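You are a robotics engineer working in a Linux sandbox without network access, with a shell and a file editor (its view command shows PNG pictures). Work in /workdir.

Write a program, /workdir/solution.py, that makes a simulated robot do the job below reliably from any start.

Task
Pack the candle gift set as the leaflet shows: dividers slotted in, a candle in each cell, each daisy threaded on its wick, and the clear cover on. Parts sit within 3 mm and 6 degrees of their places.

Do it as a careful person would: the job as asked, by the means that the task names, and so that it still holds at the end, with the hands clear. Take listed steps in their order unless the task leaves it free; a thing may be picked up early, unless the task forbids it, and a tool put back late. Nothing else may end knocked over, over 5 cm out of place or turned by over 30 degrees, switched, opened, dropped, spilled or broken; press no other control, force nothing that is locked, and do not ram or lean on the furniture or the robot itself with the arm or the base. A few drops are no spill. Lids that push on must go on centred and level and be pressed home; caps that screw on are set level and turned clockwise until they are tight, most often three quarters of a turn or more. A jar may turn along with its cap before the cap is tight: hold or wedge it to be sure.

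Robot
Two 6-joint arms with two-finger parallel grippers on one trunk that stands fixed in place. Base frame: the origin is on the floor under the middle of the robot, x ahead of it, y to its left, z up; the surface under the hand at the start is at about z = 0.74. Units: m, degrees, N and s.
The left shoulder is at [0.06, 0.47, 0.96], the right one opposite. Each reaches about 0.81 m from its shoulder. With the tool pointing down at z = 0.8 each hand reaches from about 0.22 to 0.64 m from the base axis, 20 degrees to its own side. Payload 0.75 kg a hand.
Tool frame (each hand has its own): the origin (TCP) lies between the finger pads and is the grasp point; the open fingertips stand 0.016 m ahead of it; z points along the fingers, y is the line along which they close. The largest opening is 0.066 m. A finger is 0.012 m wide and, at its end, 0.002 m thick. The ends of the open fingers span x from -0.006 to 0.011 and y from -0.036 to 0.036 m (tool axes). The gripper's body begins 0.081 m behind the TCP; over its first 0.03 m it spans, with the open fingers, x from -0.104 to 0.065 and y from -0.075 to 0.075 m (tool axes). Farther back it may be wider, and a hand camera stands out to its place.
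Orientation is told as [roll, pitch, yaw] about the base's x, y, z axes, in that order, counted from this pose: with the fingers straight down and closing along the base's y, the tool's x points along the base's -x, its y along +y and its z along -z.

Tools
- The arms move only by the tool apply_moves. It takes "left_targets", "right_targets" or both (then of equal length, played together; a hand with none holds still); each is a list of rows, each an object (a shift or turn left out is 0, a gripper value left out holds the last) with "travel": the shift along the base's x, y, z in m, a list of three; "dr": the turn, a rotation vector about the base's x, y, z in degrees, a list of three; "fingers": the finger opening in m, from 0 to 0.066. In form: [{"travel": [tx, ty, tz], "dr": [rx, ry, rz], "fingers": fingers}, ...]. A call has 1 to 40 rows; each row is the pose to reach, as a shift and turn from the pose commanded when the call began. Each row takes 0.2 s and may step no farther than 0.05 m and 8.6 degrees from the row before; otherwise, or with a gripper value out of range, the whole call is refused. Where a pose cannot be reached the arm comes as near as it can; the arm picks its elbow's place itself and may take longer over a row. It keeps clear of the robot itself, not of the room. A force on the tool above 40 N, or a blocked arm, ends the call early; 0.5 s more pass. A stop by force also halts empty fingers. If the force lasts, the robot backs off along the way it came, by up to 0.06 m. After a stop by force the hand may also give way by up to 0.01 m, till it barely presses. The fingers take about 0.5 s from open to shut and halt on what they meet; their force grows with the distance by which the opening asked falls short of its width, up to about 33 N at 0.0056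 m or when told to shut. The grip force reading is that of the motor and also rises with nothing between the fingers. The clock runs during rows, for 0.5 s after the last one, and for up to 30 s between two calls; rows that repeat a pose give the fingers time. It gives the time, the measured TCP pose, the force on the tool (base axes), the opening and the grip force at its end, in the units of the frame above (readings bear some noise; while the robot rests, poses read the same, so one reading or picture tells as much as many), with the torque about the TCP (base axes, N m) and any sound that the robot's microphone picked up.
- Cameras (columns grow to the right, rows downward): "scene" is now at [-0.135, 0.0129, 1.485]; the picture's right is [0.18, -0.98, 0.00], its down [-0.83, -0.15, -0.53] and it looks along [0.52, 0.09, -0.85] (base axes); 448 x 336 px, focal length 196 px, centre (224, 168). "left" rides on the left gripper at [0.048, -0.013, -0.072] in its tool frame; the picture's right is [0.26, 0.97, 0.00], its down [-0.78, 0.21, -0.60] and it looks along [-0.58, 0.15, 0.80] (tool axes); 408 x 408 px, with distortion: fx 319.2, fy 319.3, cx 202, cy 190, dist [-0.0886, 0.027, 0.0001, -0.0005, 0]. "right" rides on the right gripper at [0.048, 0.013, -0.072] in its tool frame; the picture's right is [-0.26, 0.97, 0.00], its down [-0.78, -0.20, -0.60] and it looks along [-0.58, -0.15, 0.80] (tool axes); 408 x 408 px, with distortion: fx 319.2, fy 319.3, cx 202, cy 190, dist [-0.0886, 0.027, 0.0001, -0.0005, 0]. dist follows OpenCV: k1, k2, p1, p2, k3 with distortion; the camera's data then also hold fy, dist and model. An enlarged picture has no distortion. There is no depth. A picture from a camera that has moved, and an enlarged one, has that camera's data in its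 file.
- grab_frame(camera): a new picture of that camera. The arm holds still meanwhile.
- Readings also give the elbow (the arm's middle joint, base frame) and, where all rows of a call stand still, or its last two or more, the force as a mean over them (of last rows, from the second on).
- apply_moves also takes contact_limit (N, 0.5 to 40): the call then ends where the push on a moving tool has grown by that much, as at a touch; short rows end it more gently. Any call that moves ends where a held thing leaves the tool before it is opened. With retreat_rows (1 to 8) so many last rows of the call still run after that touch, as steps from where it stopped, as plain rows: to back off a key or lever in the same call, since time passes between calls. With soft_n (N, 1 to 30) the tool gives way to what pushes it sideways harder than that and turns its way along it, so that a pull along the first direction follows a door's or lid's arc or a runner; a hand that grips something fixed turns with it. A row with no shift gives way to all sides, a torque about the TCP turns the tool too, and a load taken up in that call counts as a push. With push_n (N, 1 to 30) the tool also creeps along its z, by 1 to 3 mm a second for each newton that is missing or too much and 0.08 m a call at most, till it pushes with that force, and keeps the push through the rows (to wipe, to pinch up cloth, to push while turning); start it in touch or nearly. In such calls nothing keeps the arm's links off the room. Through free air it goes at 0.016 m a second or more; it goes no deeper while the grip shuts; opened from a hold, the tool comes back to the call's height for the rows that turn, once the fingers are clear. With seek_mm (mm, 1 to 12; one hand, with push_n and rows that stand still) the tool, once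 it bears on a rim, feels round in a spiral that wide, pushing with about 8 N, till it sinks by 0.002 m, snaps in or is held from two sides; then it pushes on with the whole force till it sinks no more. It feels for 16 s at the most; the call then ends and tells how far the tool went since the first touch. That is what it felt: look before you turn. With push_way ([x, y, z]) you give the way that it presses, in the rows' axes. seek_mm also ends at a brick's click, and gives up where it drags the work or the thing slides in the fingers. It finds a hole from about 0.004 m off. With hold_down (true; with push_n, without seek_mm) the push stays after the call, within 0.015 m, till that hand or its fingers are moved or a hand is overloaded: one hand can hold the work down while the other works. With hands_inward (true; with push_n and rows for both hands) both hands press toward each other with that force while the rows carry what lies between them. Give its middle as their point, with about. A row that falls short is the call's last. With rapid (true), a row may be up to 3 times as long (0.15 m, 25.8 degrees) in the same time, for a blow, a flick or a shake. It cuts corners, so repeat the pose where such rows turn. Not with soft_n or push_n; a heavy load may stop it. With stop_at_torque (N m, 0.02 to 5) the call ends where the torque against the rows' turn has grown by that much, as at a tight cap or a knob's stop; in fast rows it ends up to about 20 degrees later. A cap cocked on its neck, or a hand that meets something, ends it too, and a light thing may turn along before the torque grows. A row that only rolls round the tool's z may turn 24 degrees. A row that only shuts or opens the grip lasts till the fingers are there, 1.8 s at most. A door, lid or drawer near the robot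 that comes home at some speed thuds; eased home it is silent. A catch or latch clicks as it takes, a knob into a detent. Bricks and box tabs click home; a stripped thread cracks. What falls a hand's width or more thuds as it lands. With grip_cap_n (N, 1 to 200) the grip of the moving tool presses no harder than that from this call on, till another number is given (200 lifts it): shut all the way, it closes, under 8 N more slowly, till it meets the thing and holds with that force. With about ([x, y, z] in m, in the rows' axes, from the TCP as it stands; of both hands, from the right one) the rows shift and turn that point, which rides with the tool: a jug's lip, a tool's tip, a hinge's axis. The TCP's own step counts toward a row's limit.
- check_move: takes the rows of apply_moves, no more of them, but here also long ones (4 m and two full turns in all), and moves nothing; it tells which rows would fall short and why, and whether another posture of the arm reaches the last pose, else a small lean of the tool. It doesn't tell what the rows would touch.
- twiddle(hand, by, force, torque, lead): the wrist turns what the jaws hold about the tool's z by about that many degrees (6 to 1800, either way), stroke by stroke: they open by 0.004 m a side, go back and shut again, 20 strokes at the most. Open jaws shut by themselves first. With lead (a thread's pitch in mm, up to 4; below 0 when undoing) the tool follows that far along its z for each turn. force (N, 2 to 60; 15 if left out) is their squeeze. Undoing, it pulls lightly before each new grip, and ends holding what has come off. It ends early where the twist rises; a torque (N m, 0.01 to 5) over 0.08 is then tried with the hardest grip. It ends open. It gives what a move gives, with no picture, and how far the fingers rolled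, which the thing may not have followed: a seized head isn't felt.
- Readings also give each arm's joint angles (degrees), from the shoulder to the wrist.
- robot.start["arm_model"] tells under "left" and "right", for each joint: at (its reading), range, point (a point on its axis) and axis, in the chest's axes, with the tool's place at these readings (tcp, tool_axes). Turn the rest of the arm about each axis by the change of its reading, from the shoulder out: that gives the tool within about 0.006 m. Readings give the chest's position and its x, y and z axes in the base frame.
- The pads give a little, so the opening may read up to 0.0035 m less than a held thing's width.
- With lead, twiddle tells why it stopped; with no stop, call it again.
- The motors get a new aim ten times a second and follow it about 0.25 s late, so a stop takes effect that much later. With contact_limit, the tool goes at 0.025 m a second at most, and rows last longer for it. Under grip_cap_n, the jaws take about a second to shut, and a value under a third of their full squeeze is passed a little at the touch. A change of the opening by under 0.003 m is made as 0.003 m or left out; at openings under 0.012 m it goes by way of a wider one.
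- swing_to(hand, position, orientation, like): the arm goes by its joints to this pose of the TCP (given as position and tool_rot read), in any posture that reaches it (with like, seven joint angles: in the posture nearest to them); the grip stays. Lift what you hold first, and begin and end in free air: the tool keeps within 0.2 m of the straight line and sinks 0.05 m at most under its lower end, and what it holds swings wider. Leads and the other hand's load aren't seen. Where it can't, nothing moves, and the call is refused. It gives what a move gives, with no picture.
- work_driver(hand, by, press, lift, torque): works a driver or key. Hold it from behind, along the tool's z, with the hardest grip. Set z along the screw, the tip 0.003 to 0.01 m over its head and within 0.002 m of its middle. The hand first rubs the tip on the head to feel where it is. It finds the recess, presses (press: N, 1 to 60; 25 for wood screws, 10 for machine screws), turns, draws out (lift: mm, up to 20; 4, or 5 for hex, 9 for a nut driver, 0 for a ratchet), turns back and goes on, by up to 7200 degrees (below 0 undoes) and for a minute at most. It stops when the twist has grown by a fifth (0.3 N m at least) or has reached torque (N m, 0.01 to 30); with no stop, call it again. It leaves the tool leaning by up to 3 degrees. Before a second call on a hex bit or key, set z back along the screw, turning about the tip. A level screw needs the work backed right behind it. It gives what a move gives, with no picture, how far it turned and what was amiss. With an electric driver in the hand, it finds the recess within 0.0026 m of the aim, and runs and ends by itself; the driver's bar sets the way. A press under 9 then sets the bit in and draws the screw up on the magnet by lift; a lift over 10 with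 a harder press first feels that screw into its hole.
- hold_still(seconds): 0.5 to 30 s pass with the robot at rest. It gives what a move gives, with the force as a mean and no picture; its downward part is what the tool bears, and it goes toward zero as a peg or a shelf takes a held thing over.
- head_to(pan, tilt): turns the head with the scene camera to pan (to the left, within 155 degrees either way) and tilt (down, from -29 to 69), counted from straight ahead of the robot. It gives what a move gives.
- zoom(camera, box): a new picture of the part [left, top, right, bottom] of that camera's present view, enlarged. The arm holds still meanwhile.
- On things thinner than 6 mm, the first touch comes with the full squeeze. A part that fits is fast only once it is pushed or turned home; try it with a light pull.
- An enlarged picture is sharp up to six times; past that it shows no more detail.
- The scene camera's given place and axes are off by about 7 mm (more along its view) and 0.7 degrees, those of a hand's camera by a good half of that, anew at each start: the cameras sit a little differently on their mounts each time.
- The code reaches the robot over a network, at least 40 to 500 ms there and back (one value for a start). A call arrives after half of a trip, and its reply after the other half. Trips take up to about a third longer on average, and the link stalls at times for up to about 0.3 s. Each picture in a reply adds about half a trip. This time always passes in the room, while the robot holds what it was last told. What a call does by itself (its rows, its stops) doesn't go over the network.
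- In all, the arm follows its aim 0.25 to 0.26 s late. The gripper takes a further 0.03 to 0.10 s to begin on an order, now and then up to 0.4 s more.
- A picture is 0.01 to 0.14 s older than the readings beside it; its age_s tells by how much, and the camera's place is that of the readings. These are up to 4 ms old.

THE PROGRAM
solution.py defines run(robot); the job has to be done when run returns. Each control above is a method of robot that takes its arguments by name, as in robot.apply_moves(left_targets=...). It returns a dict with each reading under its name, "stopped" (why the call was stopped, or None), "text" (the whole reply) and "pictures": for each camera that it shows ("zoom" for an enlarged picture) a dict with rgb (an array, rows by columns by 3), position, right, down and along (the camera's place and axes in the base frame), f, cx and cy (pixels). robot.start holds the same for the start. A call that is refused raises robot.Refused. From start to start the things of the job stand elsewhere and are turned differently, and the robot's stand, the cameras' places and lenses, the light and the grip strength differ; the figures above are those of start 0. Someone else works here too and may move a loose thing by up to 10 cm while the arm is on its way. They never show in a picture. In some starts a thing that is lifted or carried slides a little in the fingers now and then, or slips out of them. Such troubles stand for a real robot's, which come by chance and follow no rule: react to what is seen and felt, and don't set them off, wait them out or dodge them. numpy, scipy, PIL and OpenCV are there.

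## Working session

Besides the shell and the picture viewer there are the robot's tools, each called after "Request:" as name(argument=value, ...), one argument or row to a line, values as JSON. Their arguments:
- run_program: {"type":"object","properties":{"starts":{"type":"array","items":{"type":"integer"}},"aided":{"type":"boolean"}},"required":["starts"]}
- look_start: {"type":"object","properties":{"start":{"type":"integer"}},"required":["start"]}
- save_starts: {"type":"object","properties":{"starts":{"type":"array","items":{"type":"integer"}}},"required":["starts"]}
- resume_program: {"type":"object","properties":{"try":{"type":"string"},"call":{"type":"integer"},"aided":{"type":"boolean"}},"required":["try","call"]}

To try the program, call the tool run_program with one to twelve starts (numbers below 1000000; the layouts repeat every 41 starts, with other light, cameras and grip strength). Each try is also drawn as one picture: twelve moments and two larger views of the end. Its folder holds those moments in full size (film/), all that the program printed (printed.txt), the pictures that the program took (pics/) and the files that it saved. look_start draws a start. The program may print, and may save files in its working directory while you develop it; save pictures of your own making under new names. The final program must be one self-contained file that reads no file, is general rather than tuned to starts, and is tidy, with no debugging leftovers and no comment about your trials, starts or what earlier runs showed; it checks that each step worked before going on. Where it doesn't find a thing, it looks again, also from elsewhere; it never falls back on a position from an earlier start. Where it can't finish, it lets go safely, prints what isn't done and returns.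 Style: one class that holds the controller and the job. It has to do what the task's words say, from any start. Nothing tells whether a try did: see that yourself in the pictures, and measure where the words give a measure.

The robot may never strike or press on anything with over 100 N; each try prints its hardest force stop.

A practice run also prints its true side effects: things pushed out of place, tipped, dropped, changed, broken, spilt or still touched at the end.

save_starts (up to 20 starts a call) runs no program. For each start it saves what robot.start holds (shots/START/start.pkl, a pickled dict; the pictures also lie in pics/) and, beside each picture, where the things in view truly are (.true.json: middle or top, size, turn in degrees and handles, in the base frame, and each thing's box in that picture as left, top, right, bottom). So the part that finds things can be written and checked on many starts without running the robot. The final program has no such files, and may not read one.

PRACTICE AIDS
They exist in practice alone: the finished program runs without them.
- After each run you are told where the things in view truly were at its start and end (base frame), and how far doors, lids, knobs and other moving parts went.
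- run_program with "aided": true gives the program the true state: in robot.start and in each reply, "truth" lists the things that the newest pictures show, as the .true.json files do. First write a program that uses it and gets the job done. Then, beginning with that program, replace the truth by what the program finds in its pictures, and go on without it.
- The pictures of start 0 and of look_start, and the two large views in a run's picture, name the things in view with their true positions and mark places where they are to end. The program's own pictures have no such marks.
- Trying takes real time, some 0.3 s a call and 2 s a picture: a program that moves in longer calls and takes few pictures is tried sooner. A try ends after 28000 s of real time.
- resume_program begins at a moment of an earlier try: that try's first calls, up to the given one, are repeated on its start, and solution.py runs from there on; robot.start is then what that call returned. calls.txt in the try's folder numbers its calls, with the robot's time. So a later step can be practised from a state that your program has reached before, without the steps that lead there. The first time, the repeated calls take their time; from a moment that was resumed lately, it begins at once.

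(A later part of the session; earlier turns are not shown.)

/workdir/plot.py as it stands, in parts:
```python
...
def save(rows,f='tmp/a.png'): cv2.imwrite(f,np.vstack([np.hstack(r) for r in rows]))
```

Request:
resume_program(
  try="044_start142",
  call=544,
  aided=true,
)

```text
start 142: the program ran to its end; ended at 923 s after 24 calls; force stops 0; side effects: none; picture: runs/045_start142/film.png
truly, at the start (base frame, m): long divider middle [0.406, 0.08, 0.766], turned -90.0 degrees; short divider middle [0.365, 0.235, 0.766], turned -90.0 degrees; short divider middle [0.365, 0.08, 0.766], turned -90.0 degrees; short divider middle [0.365, -0.075, 0.766], turned -90.0 degrees; ivory tulip candle middle [0.611, -0.313, 0.783], turned -14.0 degrees; orange wax daisy middle [0.397, 0.295, 0.753], turned 64.0 degrees; ivory tulip candle middle [0.651, -0.205, 0.773], turned -97.0 degrees; ivory tulip candle middle [0.537, -0.285, 0.783], turned 133.0 degrees; pink wax daisy middle [0.333, -0.216, 0.753], turned 168.0 degrees; lilac tulip candle middle [0.306, -0.121, 0.783], turned 180.0 degrees; lilac tulip candle middle [0.538, -0.177, 0.783], turned 87.0 degrees; ivory tulip candle middle [0.406, -0.286, 0.783], turned 6.0 degrees; pink wax daisy middle [0.322, 0.254, 0.753], turned 142.0 degrees; ivory tulip candle middle [0.473, -0.107, 0.783], turned -136.0 degrees; teal wax daisy middle [0.301, 0.007, 0.753], turned -67.0 degrees; ivory tulip candle middle [0.434, -0.224, 0.783], turned -16.0 degrees
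truly, at the end (base frame, m): long divider middle [0.513, 0.081, 0.771], turned 90.0 degrees; short divider middle [0.513, 0.08, 0.771], turned 0.0 degrees; short divider middle [0.513, 0.019, 0.771], turned 0.0 degrees; short divider middle [0.513, 0.142, 0.771], turned 0.0 degrees; ivory tulip candle middle [0.482, 0.111, 0.788], turned 44.0 degrees; orange wax daisy middle [0.544, 0.175, 0.807], turned 49.0 degrees; ivory tulip candle middle [0.543, 0.174, 0.788], turned 90.0 degrees; teal wax daisy middle [0.544, 0.111, 0.807], turned 138.0 degrees; ivory tulip candle middle [0.482, 0.05, 0.788], turned -165.0 degrees; pink wax daisy middle [0.483, 0.11, 0.807], turned -162.0 degrees; lilac tulip candle middle [0.481, 0.174, 0.788], turned -150.0 degrees; lilac tulip candle middle [0.544, -0.014, 0.788], turned 105.0 degrees; ivory tulip candle middle [0.544, 0.111, 0.788], turned 59.0 degrees; pink wax daisy middle [0.543, 0.05, 0.807], turned 99.0 degrees; ivory tulip candle middle [0.482, -0.013, 0.788], turned -135.0 degrees; teal wax daisy middle [0.481, 0.05, 0.807], turned -54.0 degrees
long divider [0.513, 0.081, 0.771] 90.0 0
short divider [0.513, 0.08, 0.771] 0.0 0
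short divider [0.513, 0.019, 0.771] 0.0 0
short divider [0.513, 0.142, 0.771] 0.0 0
```

```bash
cd /workdir && python3 - <<'E'
import json,glob,collections,pickle
c=collections.Counter()
for f in glob.glob('shots/*/**/*.true.json',recursive=True):
    d=json.load(open(f))
    d=d if isinstance(d,list) else d.get('things',d)
    for t in d: c[t['name']]+=1
print(c)
c=collections.Counter();ex={}
for f in sorted(glob.glob('runs/044_start142/v*.pkl')):
    d=pickle.load(open(f,'rb'))
    for t in d['truth'] or []: c[t['name']]+=1; ex[t['name']]=(f,t)
print(c)
for k in ex:
    if 'cand' not in k and 'dais' not in k: print(ex[k])
E
```

```text
Counter({'ivory tulip candle': 339, 'short divider': 180, 'lilac tulip candle': 120, 'teal wax daisy': 111, 'pink wax daisy': 93, 'long divider': 60, 'orange wax daisy': 54, 'clear cover': 3})
Counter({'ivory tulip candle': 1259, 'short divider': 675, 'pink wax daisy': 450, 'lilac tulip candle': 450, 'teal wax daisy': 387, 'long divider': 225, 'orange wax daisy': 154})
('runs/044_start142/v224_left.pkl', {'name': 'long divider', 'centre': [0.513, 0.081, 0.771], 'size': [0.246, 0.003, 0.034], 'yaw': 90.0, 'tilt': 0, 'foot_top_z': [0.754, 0.788]})
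('runs/044_start142/v224_left.pkl', {'name': 'short divider', 'centre': [0.513, 0.142, 0.771], 'size': [0.122, 0.003, 0.034], 'yaw': 0.0, 'tilt': 0, 'foot_top_z': [0.754, 0.788]})
```

```bash
cd /workdir && cat src/b_models.py && cat src/d_room.py
```

```text
# ---------------------------------------------------------------------------- the things

SHADES = {  # typical colour of a side and of a top
    "tray": ((150, 80, 110), (215, 150, 185)), "board": ((100, 70, 45), (125, 115, 150)),
    "table": ((100, 100, 100), (190, 192, 195)), "wood": ((105, 80, 50), (160, 130, 90)),
    "card": ((140, 130, 120), (205, 205, 200)), "ribbon": ((170, 40, 85), (215, 55, 110)),
    "over bevel": ((185, 115, 150), (215, 150, 185)), "under bevel": ((150, 80, 110), (185, 115, 150)),
    "unknown": ((135, 120, 150), (135, 120, 150)), "screen": ((1, 1, 1), (1, 1, 1)),
}
FLOOR, WALL, PITCH = 0.005, 0.0274, 0.062   # the tray's floor and wall heights, and its cell size
CARD, THICK = 0.034, 0.0025                 # height and thickness of a divider


def box(middle, size, low, high, stuff):
    middle, half = np.array(middle, float), np.array(size) / 2
    return np.r_[middle - half, low], np.r_[middle + half, high], stuff


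def tray_boxes():
    """The tray: its floor, its walls, whose outer edge is bevelled, and the ribs that take the dividers."""
    boxes = [box((0, 0), (0.1412, 0.2652), 0, FLOOR, "tray")]
    for side in (1, -1):
        for inner, outer, top, stuff in ((0.0619, 0.0625, WALL, "tray"), (0.0625, 0.0633, WALL, "over bevel"),
                                         (0.0633, 0.0646, 0.0246, "under bevel")):
            middle, thick = side * (inner + outer) / 2, outer - inner
            boxes += [box((middle, 0), (thick, 2 * (outer + PITCH)), FLOOR, top, stuff),
                      box((0, middle + side * PITCH), (2 * outer, thick), FLOOR, top, stuff)]
        for (rib, thick, top), way in product(((0.00265, 0.0021, 0.021), (0.00425, 0.0011, 0.026)), (1, -1)):
            boxes.append(box((way * rib, side * 0.12175), (thick, 0.0043), FLOOR, top, "tray"))
            for k in (-1, 0, 1):
                boxes.append(box((side * 0.05975, k * PITCH + way * rib), (0.0043, thick), FLOOR, top, "tray"))
    return boxes


def divider_boxes(long):
    """A divider that runs along y: a full strip, and a strip that the notches cut."""
    length, notches = (0.246, (-PITCH, 0, PITCH)) if long else (0.122, (0,))
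    ends = [-length / 2] + [n + side * 0.00155 for n in notches for side in (-1, 1)] + [length / 2]
    full, cut = (0, CARD / 2) if long else (CARD / 2, 0)
    return [box((0, 0), (THICK, length), full, full + CARD / 2, "card")] + [
        box((0, (a + b) / 2), (THICK, b - a), cut, cut + CARD / 2, "card") for a, b in zip(ends[::2], ends[1::2])]


def moved_boxes(boxes, frame):
    corners = [carry(frame, [low, high]) for low, high, _ in boxes]
    return [(c.min(0), c.max(0), b[2]) for c, b in zip(corners, boxes)]


STANDS = [level(-0.107, 0, 0)] + [level(-0.148, y, 0) for y in (-0.155, 0, 0.155)]   # on the board
SLOTS = [level(0, 0, FLOOR)] + [level(0, k * PITCH, FLOOR, 90) for k in (-1, 0, 1)]  # in the tray
GROUND = [box((0, 0), (2, 2), -0.02, 0, "board")]
TABLE_TOP = [box((0, 0), (2, 2), -0.03, TABLE - BOARD, "table")]


def stand_boxes():
    return [box(stand[:2, 3] + (side * 0.0048, end * (0.04 if k else 0.09)), (0.006, 0.012), 0, 0.012, "wood")
            for k, stand in enumerate(STANDS) for side in (1, -1) for end in (1, -1)]


def board_boxes(standing):
    """The work board and the dividers that stand on it, seen from the tray's usual place."""
    return [box((-0.06, 0), (0.318, 0.798), TABLE - BOARD, 0, "board")] + stand_boxes() + [
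        part for k in standing for part in moved_boxes(divider_boxes(k == 0), STANDS[k])]


def cast(eye, ways, low, high):
    """Distance to the first box that each ray meets, that box, and whether it meets its top."""
    scale = (1 / np.where(np.abs(ways) < 1e-9, 1e-9, ways)).T[..., None]
    a, b = scale * (low - eye).T[:, None], scale * (high - eye).T[:, None]
    entries = np.minimum(a, b)
    enter = entries.max(0)
    distance = np.where((enter < np.maximum(a, b).min(0)) & (enter > 0), enter, 9.0)
    first = np.arange(len(ways)), distance.argmin(1)
    return distance[first], first[1], entries[2][first] == enter[first]


def box_model(boxes, scenery=(), spacing=0.004):
    """Model of a thing made of boxes. Scenery stands behind it or hides it, and isn't fitted."""
    points, tangents = [], []
    for low, high, stuff in boxes:
        for axis, corner in product(range(3), product((0, 1), repeat=2)):
            length = high[axis] - low[axis]
            if length > 0.004:
                count, margin = int(length / (spacing * (3 if stuff == "board" else 1))) + 1, min(0.003 / length, 0.3)
                part = np.tile(np.insert(np.array(corner, float), axis, 0), (count, 1))
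                part[:, axis] = np.linspace(margin, 1 - margin, count)
                points.append(low + part * (high - low))
                tangents.append(np.tile(np.eye(3)[axis], (count, 1)))
    points, tangents = np.vstack(points), np.vstack(tangents)
    every = list(boxes) + list(scenery) + [box((0, 0), (4, 4), -0.3, -0.2, "unknown")]
    low, high = (np.array([b[k] for b in every]) for k in (0, 1))
    shades = np.log(np.array([SHADES[b[2]] for b in every]) + 8.0)
    screens = np.array([b[2] == "screen" for b in every])

    def model(view, place):
        pixels, normals = edge_normals(view, place, points, tangents)
        near = np.flatnonzero(sample(view.free, pixels) > 0.99)
        if not len(near):
            return points[near], tangents[near], points[near]
        eye = carry(inv(place), view.pose[:3, 3])
        (d1, box1, top1), (d2, box2, top2) = (
            cast(eye, rays(view, pixels[near] + k * normals[near]) @ place[:3, :3], low, high) for k in (0.2, -0.2))
        change = shades[box1, top1.astype(int)] - shades[box2, top2.astype(int)]
        shown = np.abs(np.minimum(d1, d2) - norm(points[near] - eye, axis=1)) < 0.002
        shown &= (norm(change, axis=1) > 0.1) & ~screens[box1] & ~screens[box2]
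        return points[near[shown]], tangents[near[shown]], change[shown]

    return model


def finger_model(opening):
    """The outline of the two fingers as the hand's own camera sees it, in the tool frame."""
    outline = 1e-3 * np.array([(-17.03, 3.85, -24), (-2.73, -0.1, 16), (6.97, -0.03, 16),
                               (6.97, 2.32, 16), (13.19, 14.8, -14)]) + (0, opening / 2, 0)
    points, tangents = [], []
    for side, (k, count) in product((1, -1), ((0, 24), (1, 7), (3, 20))):
        a, b = outline[k:k + 2] * (1, side, 1)
        points.append(np.linspace(a, b, count + 2)[1:-1])
        tangents.append(np.tile(side * unit(b - a), (count, 1)))
    points, tangents = np.vstack(points), np.vstack(tangents)
    return lambda view, place: (points, tangents, -np.ones_like(points))


RING = np.arange(2.5, 360, 5)
OUT, ALONG = circle(1, 0, RING), circle(1, 0, RING + 90)
WAX, WICK = 0.0491, 0.0691          # heights of a candle's wax and of its wick's tip
GLASS = (0, 0.007, 0.014, 0.021, 0.032, 0.047), (0.0123, 0.0128, 0.0168, 0.0193, 0.0205, 0.021)    # heights, radii
LID = 0.082                         # height of the cover's top
DARKER = -np.ones(3)
TINTS = {   # how each colour stands out from what is around it
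    "ivory": (0.3, 1, 0.3), "lilac": (0, -1, 1), "ribbon": (0.35, -1, -0.55), "card": (-0.2, 1, -0.5),
    "orange": (0.8, 0, -1), "pink": (1, -1, 0), "teal": (-1, 0.6, 0.3),
}


def facing(view, place, parts):
    """A model's edges out of parts: points, tangents, a way across, the change of colour that way, which show."""
    points, tangents, across, change = (
        np.vstack([np.broadcast_to(part[k], part[0].shape)[np.broadcast_to(part[4], len(part[0]))] for part in parts])
        for k in range(4))
    if not len(points):
        return points, tangents, change
    pixels, normals = edge_normals(view, place, points, tangents)
    side = ((project(view, carry(place, points + 1e-4 * across)) - pixels) * normals).sum(1)
    clear = (np.abs(side) * pixel_size(view, place[:3, 3]) > 2e-5) | ~change.any(1)
    return points[clear], tangents[clear], (np.sign(side)[:, None] * change)[clear]


def lobed(radius, swell, height, rise):
    """Points and tangents of a curve that follows a candle's six lobes."""
    def curve(angles):
        lobe = np.abs(np.cos(np.radians(3 * angles)))
        return circle(radius + swell * lobe ** 0.53, height + rise * lobe ** 0.6, angles)
    return curve(RING), unit(curve(RING + 0.5) - curve(RING - 0.5))


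def candle_model(colour, packed):
    """The wax, the wick and the glass; the rim doesn't stand out once the candle is packed in its dark cell."""
    wax, heights = lobed(0.01866, 0.00133, WAX, 0), np.linspace(0.002, 0.046, 23)[:, None]
    outer, inner = (lobed(radius, 0.00187, 0.0492, 0.00587) for radius in (0.02084, 0.01896))

    def model(view, place):
        eye = carry(inv(place), view.pose[:3, 3])
        way, side = unit(eye - WAX * UP), unit(np.cross(UP, eye))
        near, above = OUT @ way, way[2] > 0.15
        shadow = inner[0] + (inner[0] - eye) * (inner[0][:, 2:] - WAX) / max(eye[2] - 0.056, 0.001)
        gap = ((shadow - wax[0]) * OUT).sum(1)
        fallen, stem = tilt_of(place) > 30, np.linspace(WAX + 0.002, WICK - 0.002, 8)[:, None] * UP
        flat = fallen or way[2] < 0.45
        tint, rim = np.array(TINTS[colour]) * (not flat), DARKER * above
        parts = [(*wax, -OUT, tint, above & (gap > 0.0012 * (not packed))),
                 (*inner, -OUT, -DARKER if flat else tint, above & (gap < 0))]
        if not packed:
            parts += [(*outer, -OUT, rim, (way[2] > -0.15) | (near > -0.1)), (*inner, OUT, rim, above & (gap > 0))]
        shown = way[2] > -0.3 if flat else (stem[:, 2] - WAX) * norm(way[:2]) < 0.018 * way[2]
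        parts += [(stem + 0.00123 * k * side, UP, k * side, tint, shown) for k in (1, -1)]
        parts += [(circle(0.00123, WAX, RING), ALONG, OUT, tint, above & (near > 0) & (RING % 30 < 5))]
        if fallen and way[2] < 0.75:
            for k in (1, -1):
                edge = heights * UP + np.interp(heights, *GLASS) * k * side
                parts.append((edge, unit(np.gradient(edge, axis=0)), -k * side, DARKER * (heights < 0.006), True))
            parts += [(circle(0.0123, 0, RING), ALONG, UP, DARKER, (near * way[2] > 0) & (RING % 10 < 5)),
                      (circle(0.0128, 0.007, RING), ALONG, -UP, DARKER, (near > 0.2) & (RING % 10 < 5)),
                      (*wax, UP, tint, (near > 0.3) & (RING % 10 < 5))]
        return facing(view, place, parts)

    return model


def daisy_model(colour):
    """The hub with its hole and, from close by and aslant, the near rim of the base."""
    hub = {"orange": (0, 1, -0.3), "pink": (0.2, 1, -1), "teal": (1, 0.2, -1)}[colour]

    def model(view, place):
        eye = carry(inv(place), view.pose[:3, 3])
        near, steep = OUT @ unit(eye), unit(eye)[2]
        aslant = steep < 0.84 and norm(eye) < 0.2
        return facing(view, place, [
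            (circle(0.002, 0.0091, RING), ALONG, OUT, (1, 1, 0.2), RING % 10 < 5),
            (circle(0.00509, 0.00838, RING), ALONG, -OUT, hub, near < 0.1),
            (circle(0.00509, 0.007, RING), ALONG, -OUT, hub, (near > 0.3) & (steep > 0.7)),
            (circle(0.01236, 0.00072, RING), ALONG, -OUT, TINTS[colour], (near > 0.45) & aslant)])

    return model


def prism(outline, half, axis):
    """The corners of the two faces of a body that is an outline (in mm) drawn out along an axis."""
    return 1e-3 * np.array([np.insert(np.array(outline, float), axis, end, 1) for end in (-half, half)])


def outline_model(prisms, tint, spacing):
    """Model of a thing of one colour that is made of prisms: its outline against whatever lies behind."""
    rims, points, tangents = [], [], []
    for faces in prisms:
        following = np.roll(faces, -1, 1)
        counts = (norm(following[0] - faces[0], axis=1) / 0.012).astype(int) + 1
        sides = [np.linspace(faces[:, k], following[:, k], count, False, axis=1) for k, count in enumerate(counts)]
        rims.append(np.hstack(sides))
        for a, b in list(zip(faces.reshape(-1, 3), following.reshape(-1, 3))) + list(zip(*faces)):
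            count = int(2 * (norm(b - a) / spacing) ** 0.6) + 1
            points.append(np.linspace(a, b, count + 2)[1:-1])
            tangents.append(np.tile(unit(b - a), (count, 1)))
    points, tangents = np.vstack(points), np.vstack(tangents)

    def model(view, place):
        cover = np.zeros(2 * np.array(view.free.shape), np.uint8)
        for rim in rims:
            world = carry(place, rim)
            ahead = ((world - view.pose[:3, 3]) @ view.pose[:3, 2] > 0.02).all(0)
            corners = np.round(32 * project(view, world)).astype(np.int32)
            for k in np.flatnonzero(ahead & np.roll(ahead, 1)):
                cv2.fillConvexPoly(cover, corners[[0, 0, 1, 1], [k - 1, k, k, k - 1]], 255, shift=4)
            for face in corners[:, ahead] if ahead.any() else ():
                cv2.fillPoly(cover, [face.copy()], 255, shift=4)
        pixels, normals = edge_normals(view, place, points, tangents)
        side = np.subtract(*(sample(cover, 2 * (pixels + k * normals)) / 255 for k in (1.2, -1.2)))
        shown = (np.abs(side) > 0.9) & ((carry(place, points) - view.pose[:3, 3]) @ view.pose[:3, 2] > 0.03)
        return points[shown], tangents[shown], side[shown, None] * np.array(tint)

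    return model


def card_model(long):
    """A divider, with its cut corners and the funnels of its notches."""
    half, notches = (123, (-62, 0, 62)) if long else (61, (0,))
    notch = np.array([(-3.55, 34), (-1.55, 29), (-1.55, 17), (1.55, 17), (1.55, 29), (3.55, 34)])
    end = np.array([(half - 2, 34), (half, 32), (half, 2), (half - 2, 0)])
    outline = np.vstack([notch + (y, 0) for y in notches] + [end, end[::-1] * (-1, 1)])
    return outline_model([prism(outline if long else (0, 34) - outline, 500 * THICK, 0)], TINTS["card"], 0.0012)


def ribbon_prisms():
    """The ribbon that runs round the cover, with its knot and two loops."""
    strips = [[(-69.1, 82), (69.1, 82), (69.1, 81), (-69.1, 81)]]
    strips += [[(x, 2.5), (x, 82), (x * 0.99, 82), (x * 0.99, 2.5)] for x in (-69.1, 69.1)]
    loop = np.array([(8, 86), (8, 92), (35, 95), (40, 92), (41, 88), (39, 84), (35, 83)])
    knot = [(-10, 82), (-10, 97), (-6, 101), (6, 101), (10, 97), (10, 82)]
    bow = [prism(loop * (k, 1), 8, 0) for k in (1, -1)] + [prism(knot, 10, 0)]
    return [prism(strip, 7, 1) for strip in strips] + bow


@lru_cache(maxsize=None)
def model_of(kind, colour, packed=False):
    if kind == "cover":
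        return outline_model(ribbon_prisms(), TINTS[colour], 0.0025)
    if colour == "card":
        return card_model(kind == "long divider")
    return daisy_model(colour) if kind == "daisy" else candle_model(colour, packed)


def colour_seen(view, kind, place):
    """The colour of a daisy's petals or of a candle's wax."""
    ring = circle(0.009, 0.006 if kind == "daisy" else WAX - 0.003, RING)
    red, green, blue = np.median(sample(view.tone, project(view, carry(place, ring))), axis=0)
    if kind == "daisy":
        return "teal" if red < green else "orange" if blue < green else "pink"
    return "lilac" if (red + blue) / 2 - green > 0.23 else "ivory"


def board_model():
    """The board as the job begins, with the empty tray and the dividers in their stands."""
    return box_model(tray_boxes() + board_boxes(range(4)), TABLE_TOP)


def fitted_tray(slots):
    return tray_boxes() + [part for k in slots for part in moved_boxes(divider_boxes(k == 0), SLOTS[k])]


@lru_cache(maxsize=None)
def tray_model(slots):
    return box_model(fitted_tray(slots), GROUND)


def screened(model, boxes, frame):
    """A model without the edges that some boxes hide."""
    low, high = (np.array([b[k] for b in boxes]) for k in (0, 1))

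    def shown(view, place):
        points, tangents, change = model(view, place)
        eye = carry(inv(frame), view.pose[:3, 3])
        ways = carry(inv(frame) @ place, points) - eye
        keep = cast(eye, unit(ways), low, high)[0] > norm(ways, axis=1) + 0.002
        return points[keep], tangents[keep], change[keep]

    return shown


# ---------------------------------------------------------------------------- room to move

def spaced(half, gap):
    return np.linspace(-half, half, int(2 * half / gap) + 2)


def frame_points(half_x, half_y, heights, gap):
    return np.vstack([lattice((-half_x, half_x), spaced(half_y, gap), heights),
                      lattice(spaced(half_x, gap), (-half_y, half_y), heights)])


def grasps(points, leans):
    """Poses, in a thing's frame, of a tool that has its fingertips at one of some points."""
    return [stepped(pose(point, leaning(90, lean)), (-0.002 - 0.006 * np.sin(np.radians(lean)), 0, -TIP, 0, 0, 0))
            for point, lean in product(points, leans)]


ROUND = np.arange(0, 360, 30)
LEANS = (0, 8, 15, 22, 28, 35, -10, -20)
# For each kind of thing: points on its surface; the middle and radius of what is looked at; its grasps and the
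# turns that leave it the same; the opening to come with, those that hold it, the one that frees it, and the force;
# the heights above its place at which it is looked at, lined up and let go, and how much higher it may stand then;
# the tolerance of the lining up, and how near to its place it has to be seen in the end.
KINDS = {
    "long divider": Bag(
        cloud=lattice((-0.0015, 0.0015), spaced(0.123, 0.008), (0, CARD)), middle=CARD / 2 * UP, radius=None,
        grasps=grasps([(0, 0.022, 0.022)], LEANS), spins=(0, 180),
        opening=0.02, widths=(0.0007, 0.005), loose=0.012, force=200,
        hover=0.04, gate=0.027, release=0.011, proud=0.0045, tolerance=0.0005, within=0.0025),
    "short divider": Bag(
        cloud=lattice((-0.0015, 0.0015), spaced(0.061, 0.008), (0, CARD)), middle=CARD / 2 * UP, radius=None,
        grasps=grasps([(0, -0.03, 0.022), (0, 0.024, 0.022)], LEANS), spins=(0, 180),
        opening=0.02, widths=(0.0007, 0.005), loose=0.012, force=200,
        hover=0.05, gate=0.037, release=0.014, proud=0.0045, tolerance=0.0005, within=0.0025),
    "candle": Bag(
        cloud=np.vstack([circle(0.013, 0, ROUND[::2]), circle(0.0195, 0.021, ROUND), circle(0.021, 0.04, ROUND),
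                         circle(0.0227, 0.055, ROUND), WICK * UP]), middle=0.045 * UP, radius=0.04,
        grasps=grasps([0.038 * UP], LEANS + (45, 60, 75, 90, 110)), spins=range(0, 360, 15),
        opening=0.06, widths=(0.034, 0.048), loose=0.055, force=200,
        hover=0.045, gate=0.003, release=0.003, proud=0.0045, tolerance=0.0006, within=0.0015),
    "daisy": Bag(
        cloud=np.vstack([circle(0.013, 0, ROUND), circle(0.0135, 0.007, ROUND), 0.009 * UP]), middle=0.008 * UP,
        radius=0.022, grasps=grasps([0.001 * UP], LEANS + (-30,)), spins=range(0, 360, 15),
        opening=0.038, widths=(0.02, 0.031), loose=0.03, force=15,
        hover=0.04, gate=0.025, release=0.0095, proud=0.003, tolerance=0.0005, within=0.0025),
    "cover": Bag(
        cloud=np.vstack([frame_points(0.069, 0.131, (0, 0.04, LID), 0.015), lattice(0, spaced(0.038, 0.015), 0.101),
                         lattice(spaced(0.05, 0.025), spaced(0.11, 0.025), LID)]), middle=LID * UP, radius=None,
        grasps=grasps([0.085 * UP], LEANS), spins=(0, 180),
        opening=0.05, widths=(0.014, 0.026), loose=0.032, force=200,
        hover=0.085, gate=0.028, release=-0.003, proud=0.0045, tolerance=0.001, within=0.0022),
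}
TRAY_POINTS = frame_points(0.0645, 0.1265, WALL, 0.008)
STAND_POINTS = np.vstack([lattice((low[0], high[0]), (low[1], high[1]), high[2]) for low, high, _ in stand_boxes()])
LEAFLET = carry(pose((0.125, 0, TABLE - BOARD), turn((0, 29, 0))),
                lattice(0, spaced(0.28, 0.025), 0.15 + spaced(0.15, 0.025)))


def lying(bearing, tilt=80, spin=0):
    """The pose of a candle that has fallen toward a compass bearing, with its middle over the origin."""
    axes = turn((0, 0, bearing)) @ turn((0, tilt, 0)) @ turn((0, 0, spin))
    return pose(0.0123 * np.sin(np.radians(tilt)) * UP - 0.035 * axes[:, 2] * (1, 1, 0), axes)


# What the table is searched for, in this order: a kind of thing, the colours to try, the poses in which it may
# rest, the step of the search, the match that earns a closer look, the share of its edges that has to agree,
# and whether the drawings on the leaflet could be mistaken for it.
SEARCHES = [
    Bag(kind="cover", colours=["ribbon"], rests=[level(0, 0, 0, yaw) for yaw in range(0, 180, 10)],
        step=0.008, match=0.3, least=0.4, drawn=True),
    Bag(kind="candle", colours=["ivory", "lilac"], rests=[level(0, 0, 0, yaw) for yaw in (0, 30)],
        step=0.0025, match=0.18, least=0.6, drawn=False),
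    Bag(kind="daisy", colours=["pink", "orange"], rests=[level(0, 0, 0)], step=0.002, match=0.3, least=0.6, drawn=True),
    Bag(kind="candle", colours=["ivory"], rests=[lying(bearing, 80, 3 * bearing) for bearing in range(0, 360, 10)]
        + [lying(bearing, tilt, 3 * bearing) for bearing in range(-40, 50, 10) for tilt in (45, 62)],
        step=0.0025, match=0.3, least=0.5, drawn=True),
]


def among(thing, things):
    return any(thing is other for other in things)


def matching(place, thing):
    """A place, turned to lie nearest to a thing in a way that leaves the thing the same."""
    spins = KINDS[thing.kind].spins
    if len(spins) > 2:
        return untwisted(place, thing.pose)
    return max((twisted(place, spin) for spin in spins), key=lambda each: each[:3, 0] @ thing.pose[:3, 0])


def clearance(tool, opening, points, load=None, graze=0.0):
    """The least room round the gripper and the thing that it carries; the fingertips may go `graze` lower."""
    tips = carry(tool, lattice((-0.003, 0.007), (-opening / 2, opening / 2), TIP))
    lowest = min(tips[:, 2].min() + graze, carry(tool, HULL)[:, 2].min())
    gaps = [gripper_gap(carry(inv(tool), points), opening).min(), lowest - BOARD]
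    if load:
        cloud, place = KINDS[load.kind].cloud, tool @ load.in_hand
        local = carry(inv(place), points)
        outside = np.maximum(np.maximum(cloud.min(0) - local, local - cloud.max(0)), 0)
        gaps += [norm(outside, axis=1).min(), carry(place, cloud)[:, 2].min() - BOARD]
    return min(gaps)


def raised(arm, tool, height):
    """The tool lifted to a height, and drawn toward the shoulder as far as its reach demands."""
    tool = shifted(tool, max(height - tool[2, 3], 0) * UP)
    wrist = wrist_of(arm, tool)[0]
    excess = norm(wrist[:2]) - np.sqrt((REACH - 0.006) ** 2 - wrist[2] ** 2)
    return shifted(tool, -max(excess, 0) * unit(wrist * (1, 1, 0)))


def best_pose(arm, tools, opening, points, rise, strict=True):
    """Of some tool poses, the one with most room and the easiest posture from which the arm can also rise.

    A strict choice leaves something to spare, as a thing never sits in the fingers quite as planned.
    """
    rated, (spare, least) = [], (0.008, 0.0) if strict else (0.001, -0.003)
    for tool in tools:
        wrist, roll = wrist_of(arm, shifted(tool, rise * UP))
        if norm(wrist) < REACH - spare:
            aside = abs(unit(np.cross(UP, wrist)) @ tool[:3, 2])
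            room = min(clearance(tool, opening, points, graze=0.02), 0.008)
            failures = sum(norm((tool - failure) * (1, 1, 1, 15)) < 0.5 for failure in arm.failures)
            rated.append(Bag(tool=tool, room=room, merit=room - 1.5e-5 * abs(roll) - 0.004 * aside - 0.002 * failures))
    for option in sorted(rated, key=lambda option: -option.merit):
        ends = option.tool, shifted(option.tool, rise * UP)
        if option.room > least and all(workable(arm, joints_for(arm, tool)) for tool in ends):
            return option
    return None


MOVES, TRIES = 90, 8    # the most moves of things in all, and the most failures on the way to one place

# The leaflet: the cells from the far right to the near left, with each one's candle and daisy.
CELLS = [(1, -3, "lilac", None), (-1, -3, "ivory", "orange"), (1, -1, "ivory", "pink"), (-1, -1, "ivory", "teal"),
         (1, 1, "ivory", "teal"), (-1, 1, "ivory", "pink"), (1, 3, "ivory", "orange"), (-1, 3, "lilac", None)]


def list_goals():
    """What is to go where in the tray, in the leaflet's order."""
    def goal(kind, colour, place, base=None):
        return Bag(kind=kind, colour=colour, place=place, base=base, thing=None, tries=0)

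    dividers = [goal("short divider" if k else "long divider", "card", slot) for k, slot in enumerate(SLOTS)]
    candles = [goal("candle", wax, level(x * PITCH / 2, y * PITCH / 2, FLOOR)) for x, y, wax, _ in CELLS]
    daisies = [goal("daisy", petals, shifted(candle.place, WAX * UP), candle)
               for (*_, petals), candle in zip(CELLS, candles) if petals]
    return dividers + candles + daisies + [goal("cover", "ribbon", level(0, 0, FLOOR))]
```

```bash
cd /workdir && cat > solution.py <<'E'
def run(robot):
    seen = {}
    for pan in range(70, 104, 3):
        robot.head_to(pan=pan, tilt=45)
        r = robot.grab_frame(camera="scene")
        print(pan, len(r.get("truth") or []), end="; ")
        for t in r.get("truth") or []:
            if "candle" not in t["name"] and "daisy" not in t["name"]:
                seen[t["name"], tuple(t["centre"])] = t
        if any("cover" in k[0] for k in seen):
            break
    for t in seen.values():
        print(t)
E
```

```text
(no output)
```

Request:
resume_program(
  try="044_start142",
  call=544,
  aided=true,
)

```text
start 142: the program ran to its end; ended at 922 s after 24 calls; force stops 0; side effects: none; picture: runs/046_start142/film.png
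truly, at the start (base frame, m): long divider middle [0.406, 0.08, 0.766], turned -90.0 degrees; short divider middle [0.365, 0.235, 0.766], turned -90.0 degrees; short divider middle [0.365, 0.08, 0.766], turned -90.0 degrees; short divider middle [0.365, -0.075, 0.766], turned -90.0 degrees; ivory tulip candle middle [0.611, -0.313, 0.783], turned -14.0 degrees; orange wax daisy middle [0.397, 0.295, 0.753], turned 64.0 degrees; ivory tulip candle middle [0.651, -0.205, 0.773], turned -97.0 degrees; ivory tulip candle middle [0.537, -0.285, 0.783], turned 133.0 degrees; pink wax daisy middle [0.333, -0.216, 0.753], turned 168.0 degrees; lilac tulip candle middle [0.306, -0.121, 0.783], turned 180.0 degrees; lilac tulip candle middle [0.538, -0.177, 0.783], turned 87.0 degrees; ivory tulip candle middle [0.406, -0.286, 0.783], turned 6.0 degrees; pink wax daisy middle [0.322, 0.254, 0.753], turned 142.0 degrees; ivory tulip candle middle [0.473, -0.107, 0.783], turned -136.0 degrees; teal wax daisy middle [0.301, 0.007, 0.753], turned -67.0 degrees; ivory tulip candle middle [0.434, -0.224, 0.783], turned -16.0 degrees
truly, at the end (base frame, m): long divider middle [0.513, 0.081, 0.771], turned 90.0 degrees; short divider middle [0.513, 0.08, 0.771], turned 0.0 degrees; short divider middle [0.513, 0.019, 0.771], turned 0.0 degrees; short divider middle [0.513, 0.142, 0.771], turned 0.0 degrees; ivory tulip candle middle [0.482, 0.111, 0.788], turned 44.0 degrees; orange wax daisy middle [0.544, 0.175, 0.807], turned 49.0 degrees; ivory tulip candle middle [0.543, 0.174, 0.788], turned 90.0 degrees; teal wax daisy middle [0.544, 0.111, 0.807], turned 138.0 degrees; ivory tulip candle middle [0.482, 0.05, 0.788], turned -165.0 degrees; pink wax daisy middle [0.483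, 0.11, 0.807], turned -162.0 degrees; lilac tulip candle middle [0.481, 0.174, 0.788], turned -150.0 degrees; lilac tulip candle middle [0.544, -0.014, 0.788], turned 105.0 degrees; ivory tulip candle middle [0.544, 0.111, 0.788], turned 59.0 degrees; pink wax daisy middle [0.543, 0.05, 0.807], turned 99.0 degrees; ivory tulip candle middle [0.482, -0.013, 0.788], turned -135.0 degrees; teal wax daisy middle [0.481, 0.05, 0.807], turned -54.0 degrees
70 16; 73 16; 76 16; 79 16; 82 16; 85 16; 88 16; 91 16; 94 16; 97 16; 100 16; 103 16; {'name': 'long divider', 'centre': [0.513, 0.081, 0.771], 'size': [0.246, 0.003, 0.034], 'yaw': 90.0, 'tilt': 0, 'foot_top_z': [0.754, 0.788]}
{'name': 'short divider', 'centre': [0.513, 0.08, 0.771], 'size': [0.122, 0.003, 0.034], 'yaw': 0.0, 'tilt': 0, 'foot_top_z': [0.754, 0.788]}
{'name': 'short divider', 'centre': [0.513, 0.019, 0.771], 'size': [0.122, 0.003, 0.034], 'yaw': 0.0, 'tilt': 0, 'foot_top_z': [0.754, 0.788]}
{'name': 'short divider', 'centre': [0.513, 0.142, 0.771], 'size': [0.122, 0.003, 0.034], 'yaw': 0.0, 'tilt': 0, 'foot_top_z': [0.754, 0.788]}
```

```bash
cd /workdir && cat > solution.py <<'E'
def run(robot):
    seen = {}
    r = robot.apply_moves(left_targets=[{"travel": [-0.01 * k, 0, 0.003 * k], "dr": [0, 7 * k, 0]} for k in range(1, 9)],
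                          right_targets=[{"travel": [-0.01 * k, 0, 0.003 * k], "dr": [0, 7 * k, 0]} for k in range(1, 9)])
    robot.grab_frame(camera="left"); robot.grab_frame(camera="right")
    for pan in range(60, 104, 3):
        robot.head_to(pan=pan, tilt=45)
        r = robot.grab_frame(camera="scene")
        print(pan, len(r.get("truth") or []), end="; ")
        for t in r.get("truth") or []:
            if "candle" not in t["name"] and "daisy" not in t["name"]:
                seen[t["name"], tuple(t["centre"])] = t
        if any("cover" in k[0] for k in seen):
            break
    for t in seen.values():
        print(t)
E
```

```text
(no output)
```

Request:
resume_program(
  try="044_start142",
  call=544,
  aided=true,
)

```text
start 142: the program ran to its end; ended at 928 s after 33 calls; force stops 0; side effects: none; picture: runs/047_start142/film.png
truly, at the start (base frame, m): long divider middle [0.406, 0.08, 0.766], turned -90.0 degrees; short divider middle [0.365, 0.235, 0.766], turned -90.0 degrees; short divider middle [0.365, 0.08, 0.766], turned -90.0 degrees; short divider middle [0.365, -0.075, 0.766], turned -90.0 degrees; ivory tulip candle middle [0.611, -0.313, 0.783], turned -14.0 degrees; orange wax daisy middle [0.397, 0.295, 0.753], turned 64.0 degrees; ivory tulip candle middle [0.651, -0.205, 0.773], turned -97.0 degrees; ivory tulip candle middle [0.537, -0.285, 0.783], turned 133.0 degrees; pink wax daisy middle [0.333, -0.216, 0.753], turned 168.0 degrees; lilac tulip candle middle [0.306, -0.121, 0.783], turned 180.0 degrees; lilac tulip candle middle [0.538, -0.177, 0.783], turned 87.0 degrees; ivory tulip candle middle [0.406, -0.286, 0.783], turned 6.0 degrees; pink wax daisy middle [0.322, 0.254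, 0.753], turned 142.0 degrees; ivory tulip candle middle [0.473, -0.107, 0.783], turned -136.0 degrees; teal wax daisy middle [0.301, 0.007, 0.753], turned -67.0 degrees; ivory tulip candle middle [0.434, -0.224, 0.783], turned -16.0 degrees
truly, at the end (base frame, m): long divider middle [0.513, 0.081, 0.771], turned 90.0 degrees; short divider middle [0.513, 0.08, 0.771], turned 0.0 degrees; short divider middle [0.513, 0.019, 0.771], turned 0.0 degrees; short divider middle [0.513, 0.142, 0.771], turned 0.0 degrees; ivory tulip candle middle [0.482, 0.111, 0.788], turned 44.0 degrees; orange wax daisy middle [0.544, 0.175, 0.807], turned 49.0 degrees; ivory tulip candle middle [0.543, 0.174, 0.788], turned 90.0 degrees; teal wax daisy middle [0.544, 0.111, 0.807], turned 138.0 degrees; ivory tulip candle middle [0.482, 0.05, 0.788], turned -165.0 degrees; pink wax daisy middle [0.483, 0.11, 0.807], turned -162.0 degrees; lilac tulip candle middle [0.481, 0.174, 0.788], turned -150.0 degrees; lilac tulip candle middle [0.544, -0.014, 0.788], turned 105.0 degrees; ivory tulip candle middle [0.544, 0.111, 0.788], turned 59.0 degrees; pink wax daisy middle [0.543, 0.05, 0.807], turned 99.0 degrees; ivory tulip candle middle [0.482, -0.013, 0.788], turned -135.0 degrees; teal wax daisy middle [0.481, 0.05, 0.807], turned -54.0 degrees
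60 16; 63 16; 66 16; 69 16; 72 16; 75 16; 78 16; 81 16; 84 16; 87 16; 90 16; 93 16; 96 16; 99 16; 102 16; {'name': 'long divider', 'centre': [0.513, 0.081, 0.771], 'size': [0.246, 0.003, 0.034], 'yaw': 90.0, 'tilt': 0, 'foot_top_z': [0.754, 0.788]}
{'name': 'short divider', 'centre': [0.513, 0.08, 0.771], 'size': [0.122, 0.003, 0.034], 'yaw': 0.0, 'tilt': 0, 'foot_top_z': [0.754, 0.788]}
{'name': 'short divider', 'centre': [0.513, 0.019, 0.771], 'size': [0.122, 0.003, 0.034], 'yaw': 0.0, 'tilt': 0, 'foot_top_z': [0.754, 0.788]}
{'name': 'short divider', 'centre': [0.513, 0.142, 0.771], 'size': [0.122, 0.003, 0.034], 'yaw': 0.0, 'tilt': 0, 'foot_top_z': [0.754, 0.788]}
```

```bash
cd /workdir && ls runs/047_start142/pics | tail -30; grep -l "clear cover" -r shots --include=*.true.json; python3 - <<'E'
from PIL import Image
import glob
fs=sorted(glob.glob('/workdir/runs/047_start142/pics/*.png'))
print(len(fs))
sel=[f for f in fs if 'left' in f][-1:]+[f for f in fs if 'right' in f][-1:]+[f for f in fs if 'scene' in f][-1:]+[f for f in fs if 'scene' in f][-12:-11]
im=Image.new('RGB',(448*4,408))
for i,f in enumerate(sel): im.paste(Image.open(f),(448*i,0))
im.resize((1344,306)).save('/workdir/tmp/a.png')
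E
```

```text
600_scene.json
600_scene.png
602_scene.json
602_scene.png
604_scene.json
604_scene.png
606_scene.json
606_scene.png
608_scene.json
608_scene.png
610_scene.json
610_scene.png
612_scene.json
612_scene.png
614_scene.json
614_scene.png
616_scene.json
616_scene.png
618_scene.json
618_scene.png
620_scene.json
620_scene.png
622_scene.json
622_scene.png
624_scene.json
624_scene.png
626_scene.json
626_scene.png
628_scene.json
628_scene.png
shots/4/pics/000_scene.true.json
shots/4/pics/000_right.true.json
shots/4/pics/000_left.true.json
18
```

View /workdir/tmp/a.png

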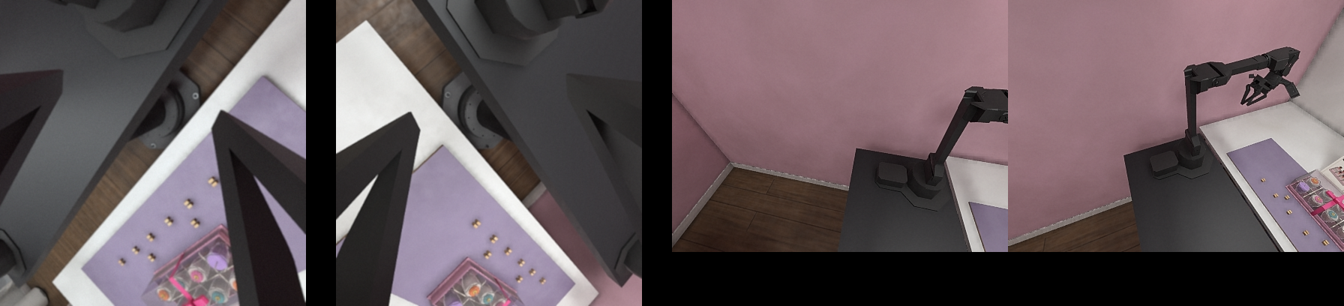

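```bash
cd /workdir && cat > solution.py <<'E'
def run(robot):
    seen = {}
    r = robot.apply_moves(left_targets=[{"travel": [-0.008 * k, 0.004 * k, 0.003 * k], "dr": [5.5 * k, 4.5 * k, 0]} for k in range(1, 12)],
                          right_targets=[{"travel": [-0.008 * k, -0.004 * k, 0.003 * k], "dr": [-5.5 * k, 4.5 * k, 0]} for k in range(1, 12)])
    robot.grab_frame(camera="left"); robot.grab_frame(camera="right")
    for pan in range(64, 104, 3):
        robot.head_to(pan=pan, tilt=45)
        r = robot.grab_frame(camera="scene")
        print(pan, len(r.get("truth") or []), end="; ")
        for t in r.get("truth") or []:
            if "candle" not in t["name"] and "daisy" not in t["name"]:
                seen[t["name"], tuple(t["centre"])] = t
        if any("cover" in k[0] for k in seen):
            break
    for t in seen.values():
        print(t)
E
python3 -c "
import json
d=json.load(open('/workdir/shots/4/pics/000_scene.true.json'))
d=d if isinstance(d,list) else d.get('things',d)
for t in d: print(t)" | cut -c1-220
```

```text
{'name': 'long divider', 'centre': [0.406, 0.18, 0.766], 'size': [0.246, 0.003, 0.034], 'yaw': -90.0, 'tilt': 0, 'foot_top_z': [0.749, 0.783], 'box': [192, 139, 248, 155]}
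{'name': 'short divider', 'centre': [0.365, 0.335, 0.766], 'size': [0.122, 0.003, 0.034], 'yaw': -90.0, 'tilt': 0, 'foot_top_z': [0.749, 0.783], 'box': [169, 142, 197, 153]}
{'name': 'short divider', 'centre': [0.365, 0.18, 0.766], 'size': [0.122, 0.003, 0.034], 'yaw': -90.0, 'tilt': 0, 'foot_top_z': [0.749, 0.783], 'box': [203, 149, 231, 160]}
{'name': 'short divider', 'centre': [0.365, 0.025, 0.766], 'size': [0.122, 0.003, 0.034], 'yaw': -90.0, 'tilt': 0, 'foot_top_z': [0.749, 0.783], 'box': [238, 156, 268, 167]}
{'name': 'ivory tulip candle', 'centre': [0.578, -0.02, 0.783], 'size': [0.044, 0.043, 0.069], 'yaw': -90.0, 'tilt': 0, 'foot_top_z': [0.749, 0.818], 'box': [266, 117, 277, 131]}
{'name': 'ivory tulip candle', 'centre': [0.58, -0.149, 0.783], 'size': [0.044, 0.043, 0.069], 'yaw': -65.0, 'tilt': 0, 'foot_top_z': [0.749, 0.818], 'box': [295, 122, 305, 136]}
{'name': 'teal wax daisy', 'centre': [0.297, 0.162, 0.753], 'size': [0.027, 0.027, 0.009], 'yaw': 93.0, 'tilt': 0, 'foot_top_z': [0.749, 0.758], 'box': [214, 167, 220, 173]}
{'name': 'ivory tulip candle', 'centre': [0.299, -0.07, 0.783], 'size': [0.044, 0.043, 0.069], 'yaw': 172.0, 'tilt': 0, 'foot_top_z': [0.749, 0.818], 'box': [269, 170, 282, 185]}
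{'name': 'lilac tulip candle', 'centre': [0.482, -0.065, 0.783], 'size': [0.044, 0.043, 0.069], 'yaw': 80.0, 'tilt': 0, 'foot_top_z': [0.749, 0.818], 'box': [274, 135, 285, 149]}
{'name': 'lilac tulip candle', 'centre': [0.382, -0.159, 0.783], 'size': [0.044, 0.043, 0.069], 'yaw': 84.0, 'tilt': 0, 'foot_top_z': [0.749, 0.818], 'box': [294, 157, 307, 172]}
{'name': 'ivory tulip candle', 'centre': [0.451, -0.186, 0.783], 'size': [0.044, 0.043, 0.069], 'yaw': 59.0, 'tilt': 0, 'foot_top_z': [0.749, 0.818], 'box': [301, 146, 314, 160]}
{'name': 'ivory tulip candle', 'centre': [0.422, -0.02, 0.783], 'size': [0.044, 0.043, 0.069], 'yaw': -90.0, 'tilt': 0, 'foot_top_z': [0.749, 0.818], 'box': [261, 143, 273, 158]}
{'name': 'teal wax daisy', 'centre': [0.319, 0.048, 0.753], 'size': [0.027, 0.027, 0.009], 'yaw': 119.0, 'tilt': 0, 'foot_top_z': [0.749, 0.758], 'box': [242, 168, 249, 174]}
{'name': 'ivory tulip candle', 'centre': [0.422, -0.098, 0.783], 'size': [0.044, 0.043, 0.069], 'yaw': -90.0, 'tilt': 0, 'foot_top_z': [0.749, 0.818], 'box': [280, 147, 292, 161]}
{'name': 'orange wax daisy', 'centre': [0.51, -0.118, 0.753], 'size': [0.027, 0.027, 0.009], 'yaw': 92.0, 'tilt': 0, 'foot_top_z': [0.749, 0.758]}
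{'name': 'clear cover', 'centre': [0.517, 0.55, 0.799], 'size': [0.262, 0.138, 0.101], 'yaw': -38.0, 'tilt': 0, 'foot_top_z': [0.749, 0.85], 'box': [116, 87, 183, 137]}
```

Request:
resume_program(
  try="044_start142",
  call=544,
  aided=true,
)

```text
start 142: the program ran to its end; ended at 917 s after 17 calls; force stops 0; side effects: none; picture: runs/048_start142/film.png
truly, at the start (base frame, m): long divider middle [0.406, 0.08, 0.766], turned -90.0 degrees; short divider middle [0.365, 0.235, 0.766], turned -90.0 degrees; short divider middle [0.365, 0.08, 0.766], turned -90.0 degrees; short divider middle [0.365, -0.075, 0.766], turned -90.0 degrees; ivory tulip candle middle [0.611, -0.313, 0.783], turned -14.0 degrees; orange wax daisy middle [0.397, 0.295, 0.753], turned 64.0 degrees; ivory tulip candle middle [0.651, -0.205, 0.773], turned -97.0 degrees; ivory tulip candle middle [0.537, -0.285, 0.783], turned 133.0 degrees; pink wax daisy middle [0.333, -0.216, 0.753], turned 168.0 degrees; lilac tulip candle middle [0.306, -0.121, 0.783], turned 180.0 degrees; lilac tulip candle middle [0.538, -0.177, 0.783], turned 87.0 degrees; ivory tulip candle middle [0.406, -0.286, 0.783], turned 6.0 degrees; pink wax daisy middle [0.322, 0.254, 0.753], turned 142.0 degrees; ivory tulip candle middle [0.473, -0.107, 0.783], turned -136.0 degrees; teal wax daisy middle [0.301, 0.007, 0.753], turned -67.0 degrees; ivory tulip candle middle [0.434, -0.224, 0.783], turned -16.0 degrees
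truly, at the end (base frame, m): long divider middle [0.513, 0.081, 0.771], turned 90.0 degrees; short divider middle [0.513, 0.08, 0.771], turned 0.0 degrees; short divider middle [0.513, 0.019, 0.771], turned 0.0 degrees; ivory tulip candle middle [0.482, 0.111, 0.788], turned 44.0 degrees; teal wax daisy middle [0.544, 0.111, 0.807], turned 138.0 degrees; ivory tulip candle middle [0.482, 0.05, 0.788], turned -165.0 degrees; pink wax daisy middle [0.483, 0.11, 0.807], turned -162.0 degrees; lilac tulip candle middle [0.481, 0.174, 0.788], turned -150.0 degrees; lilac tulip candle middle [0.544, -0.014, 0.788], turned 105.0 degrees; ivory tulip candle middle [0.544, 0.111, 0.788], turned 59.0 degrees; pink wax daisy middle [0.543, 0.05, 0.807], turned 99.0 degrees; ivory tulip candle middle [0.482, -0.013, 0.788], turned -135.0 degrees; teal wax daisy middle [0.481, 0.05, 0.807], turned -54.0 degrees; ivory tulip candle middle [0.543, 0.05, 0.788], turned -180.0 degrees; orange wax daisy middle [0.481, -0.013, 0.807], turned -104.0 degrees; clear cover middle [0.514, 0.079, 0.804], turned -90.0 degrees
64 16; 67 16; 70 16; 73 16; 76 16; 79 16; 82 16; {'name': 'long divider', 'centre': [0.513, 0.081, 0.771], 'size': [0.246, 0.003, 0.034], 'yaw': 90.0, 'tilt': 0, 'foot_top_z': [0.754, 0.788]}
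{'name': 'short divider', 'centre': [0.513, 0.08, 0.771], 'size': [0.122, 0.003, 0.034], 'yaw': 0.0, 'tilt': 0, 'foot_top_z': [0.754, 0.788]}
{'name': 'short divider', 'centre': [0.513, 0.019, 0.771], 'size': [0.122, 0.003, 0.034], 'yaw': 0.0, 'tilt': 0, 'foot_top_z': [0.754, 0.788]}
{'name': 'short divider', 'centre': [0.513, 0.142, 0.771], 'size': [0.122, 0.003, 0.034], 'yaw': 0.0, 'tilt': 0, 'foot_top_z': [0.754, 0.788]}
{'name': 'clear cover', 'centre': [0.514, 0.079, 0.804], 'size': [0.262, 0.138, 0.101], 'yaw': -90.0, 'tilt': 0, 'foot_top_z': [0.754, 0.855]}
```

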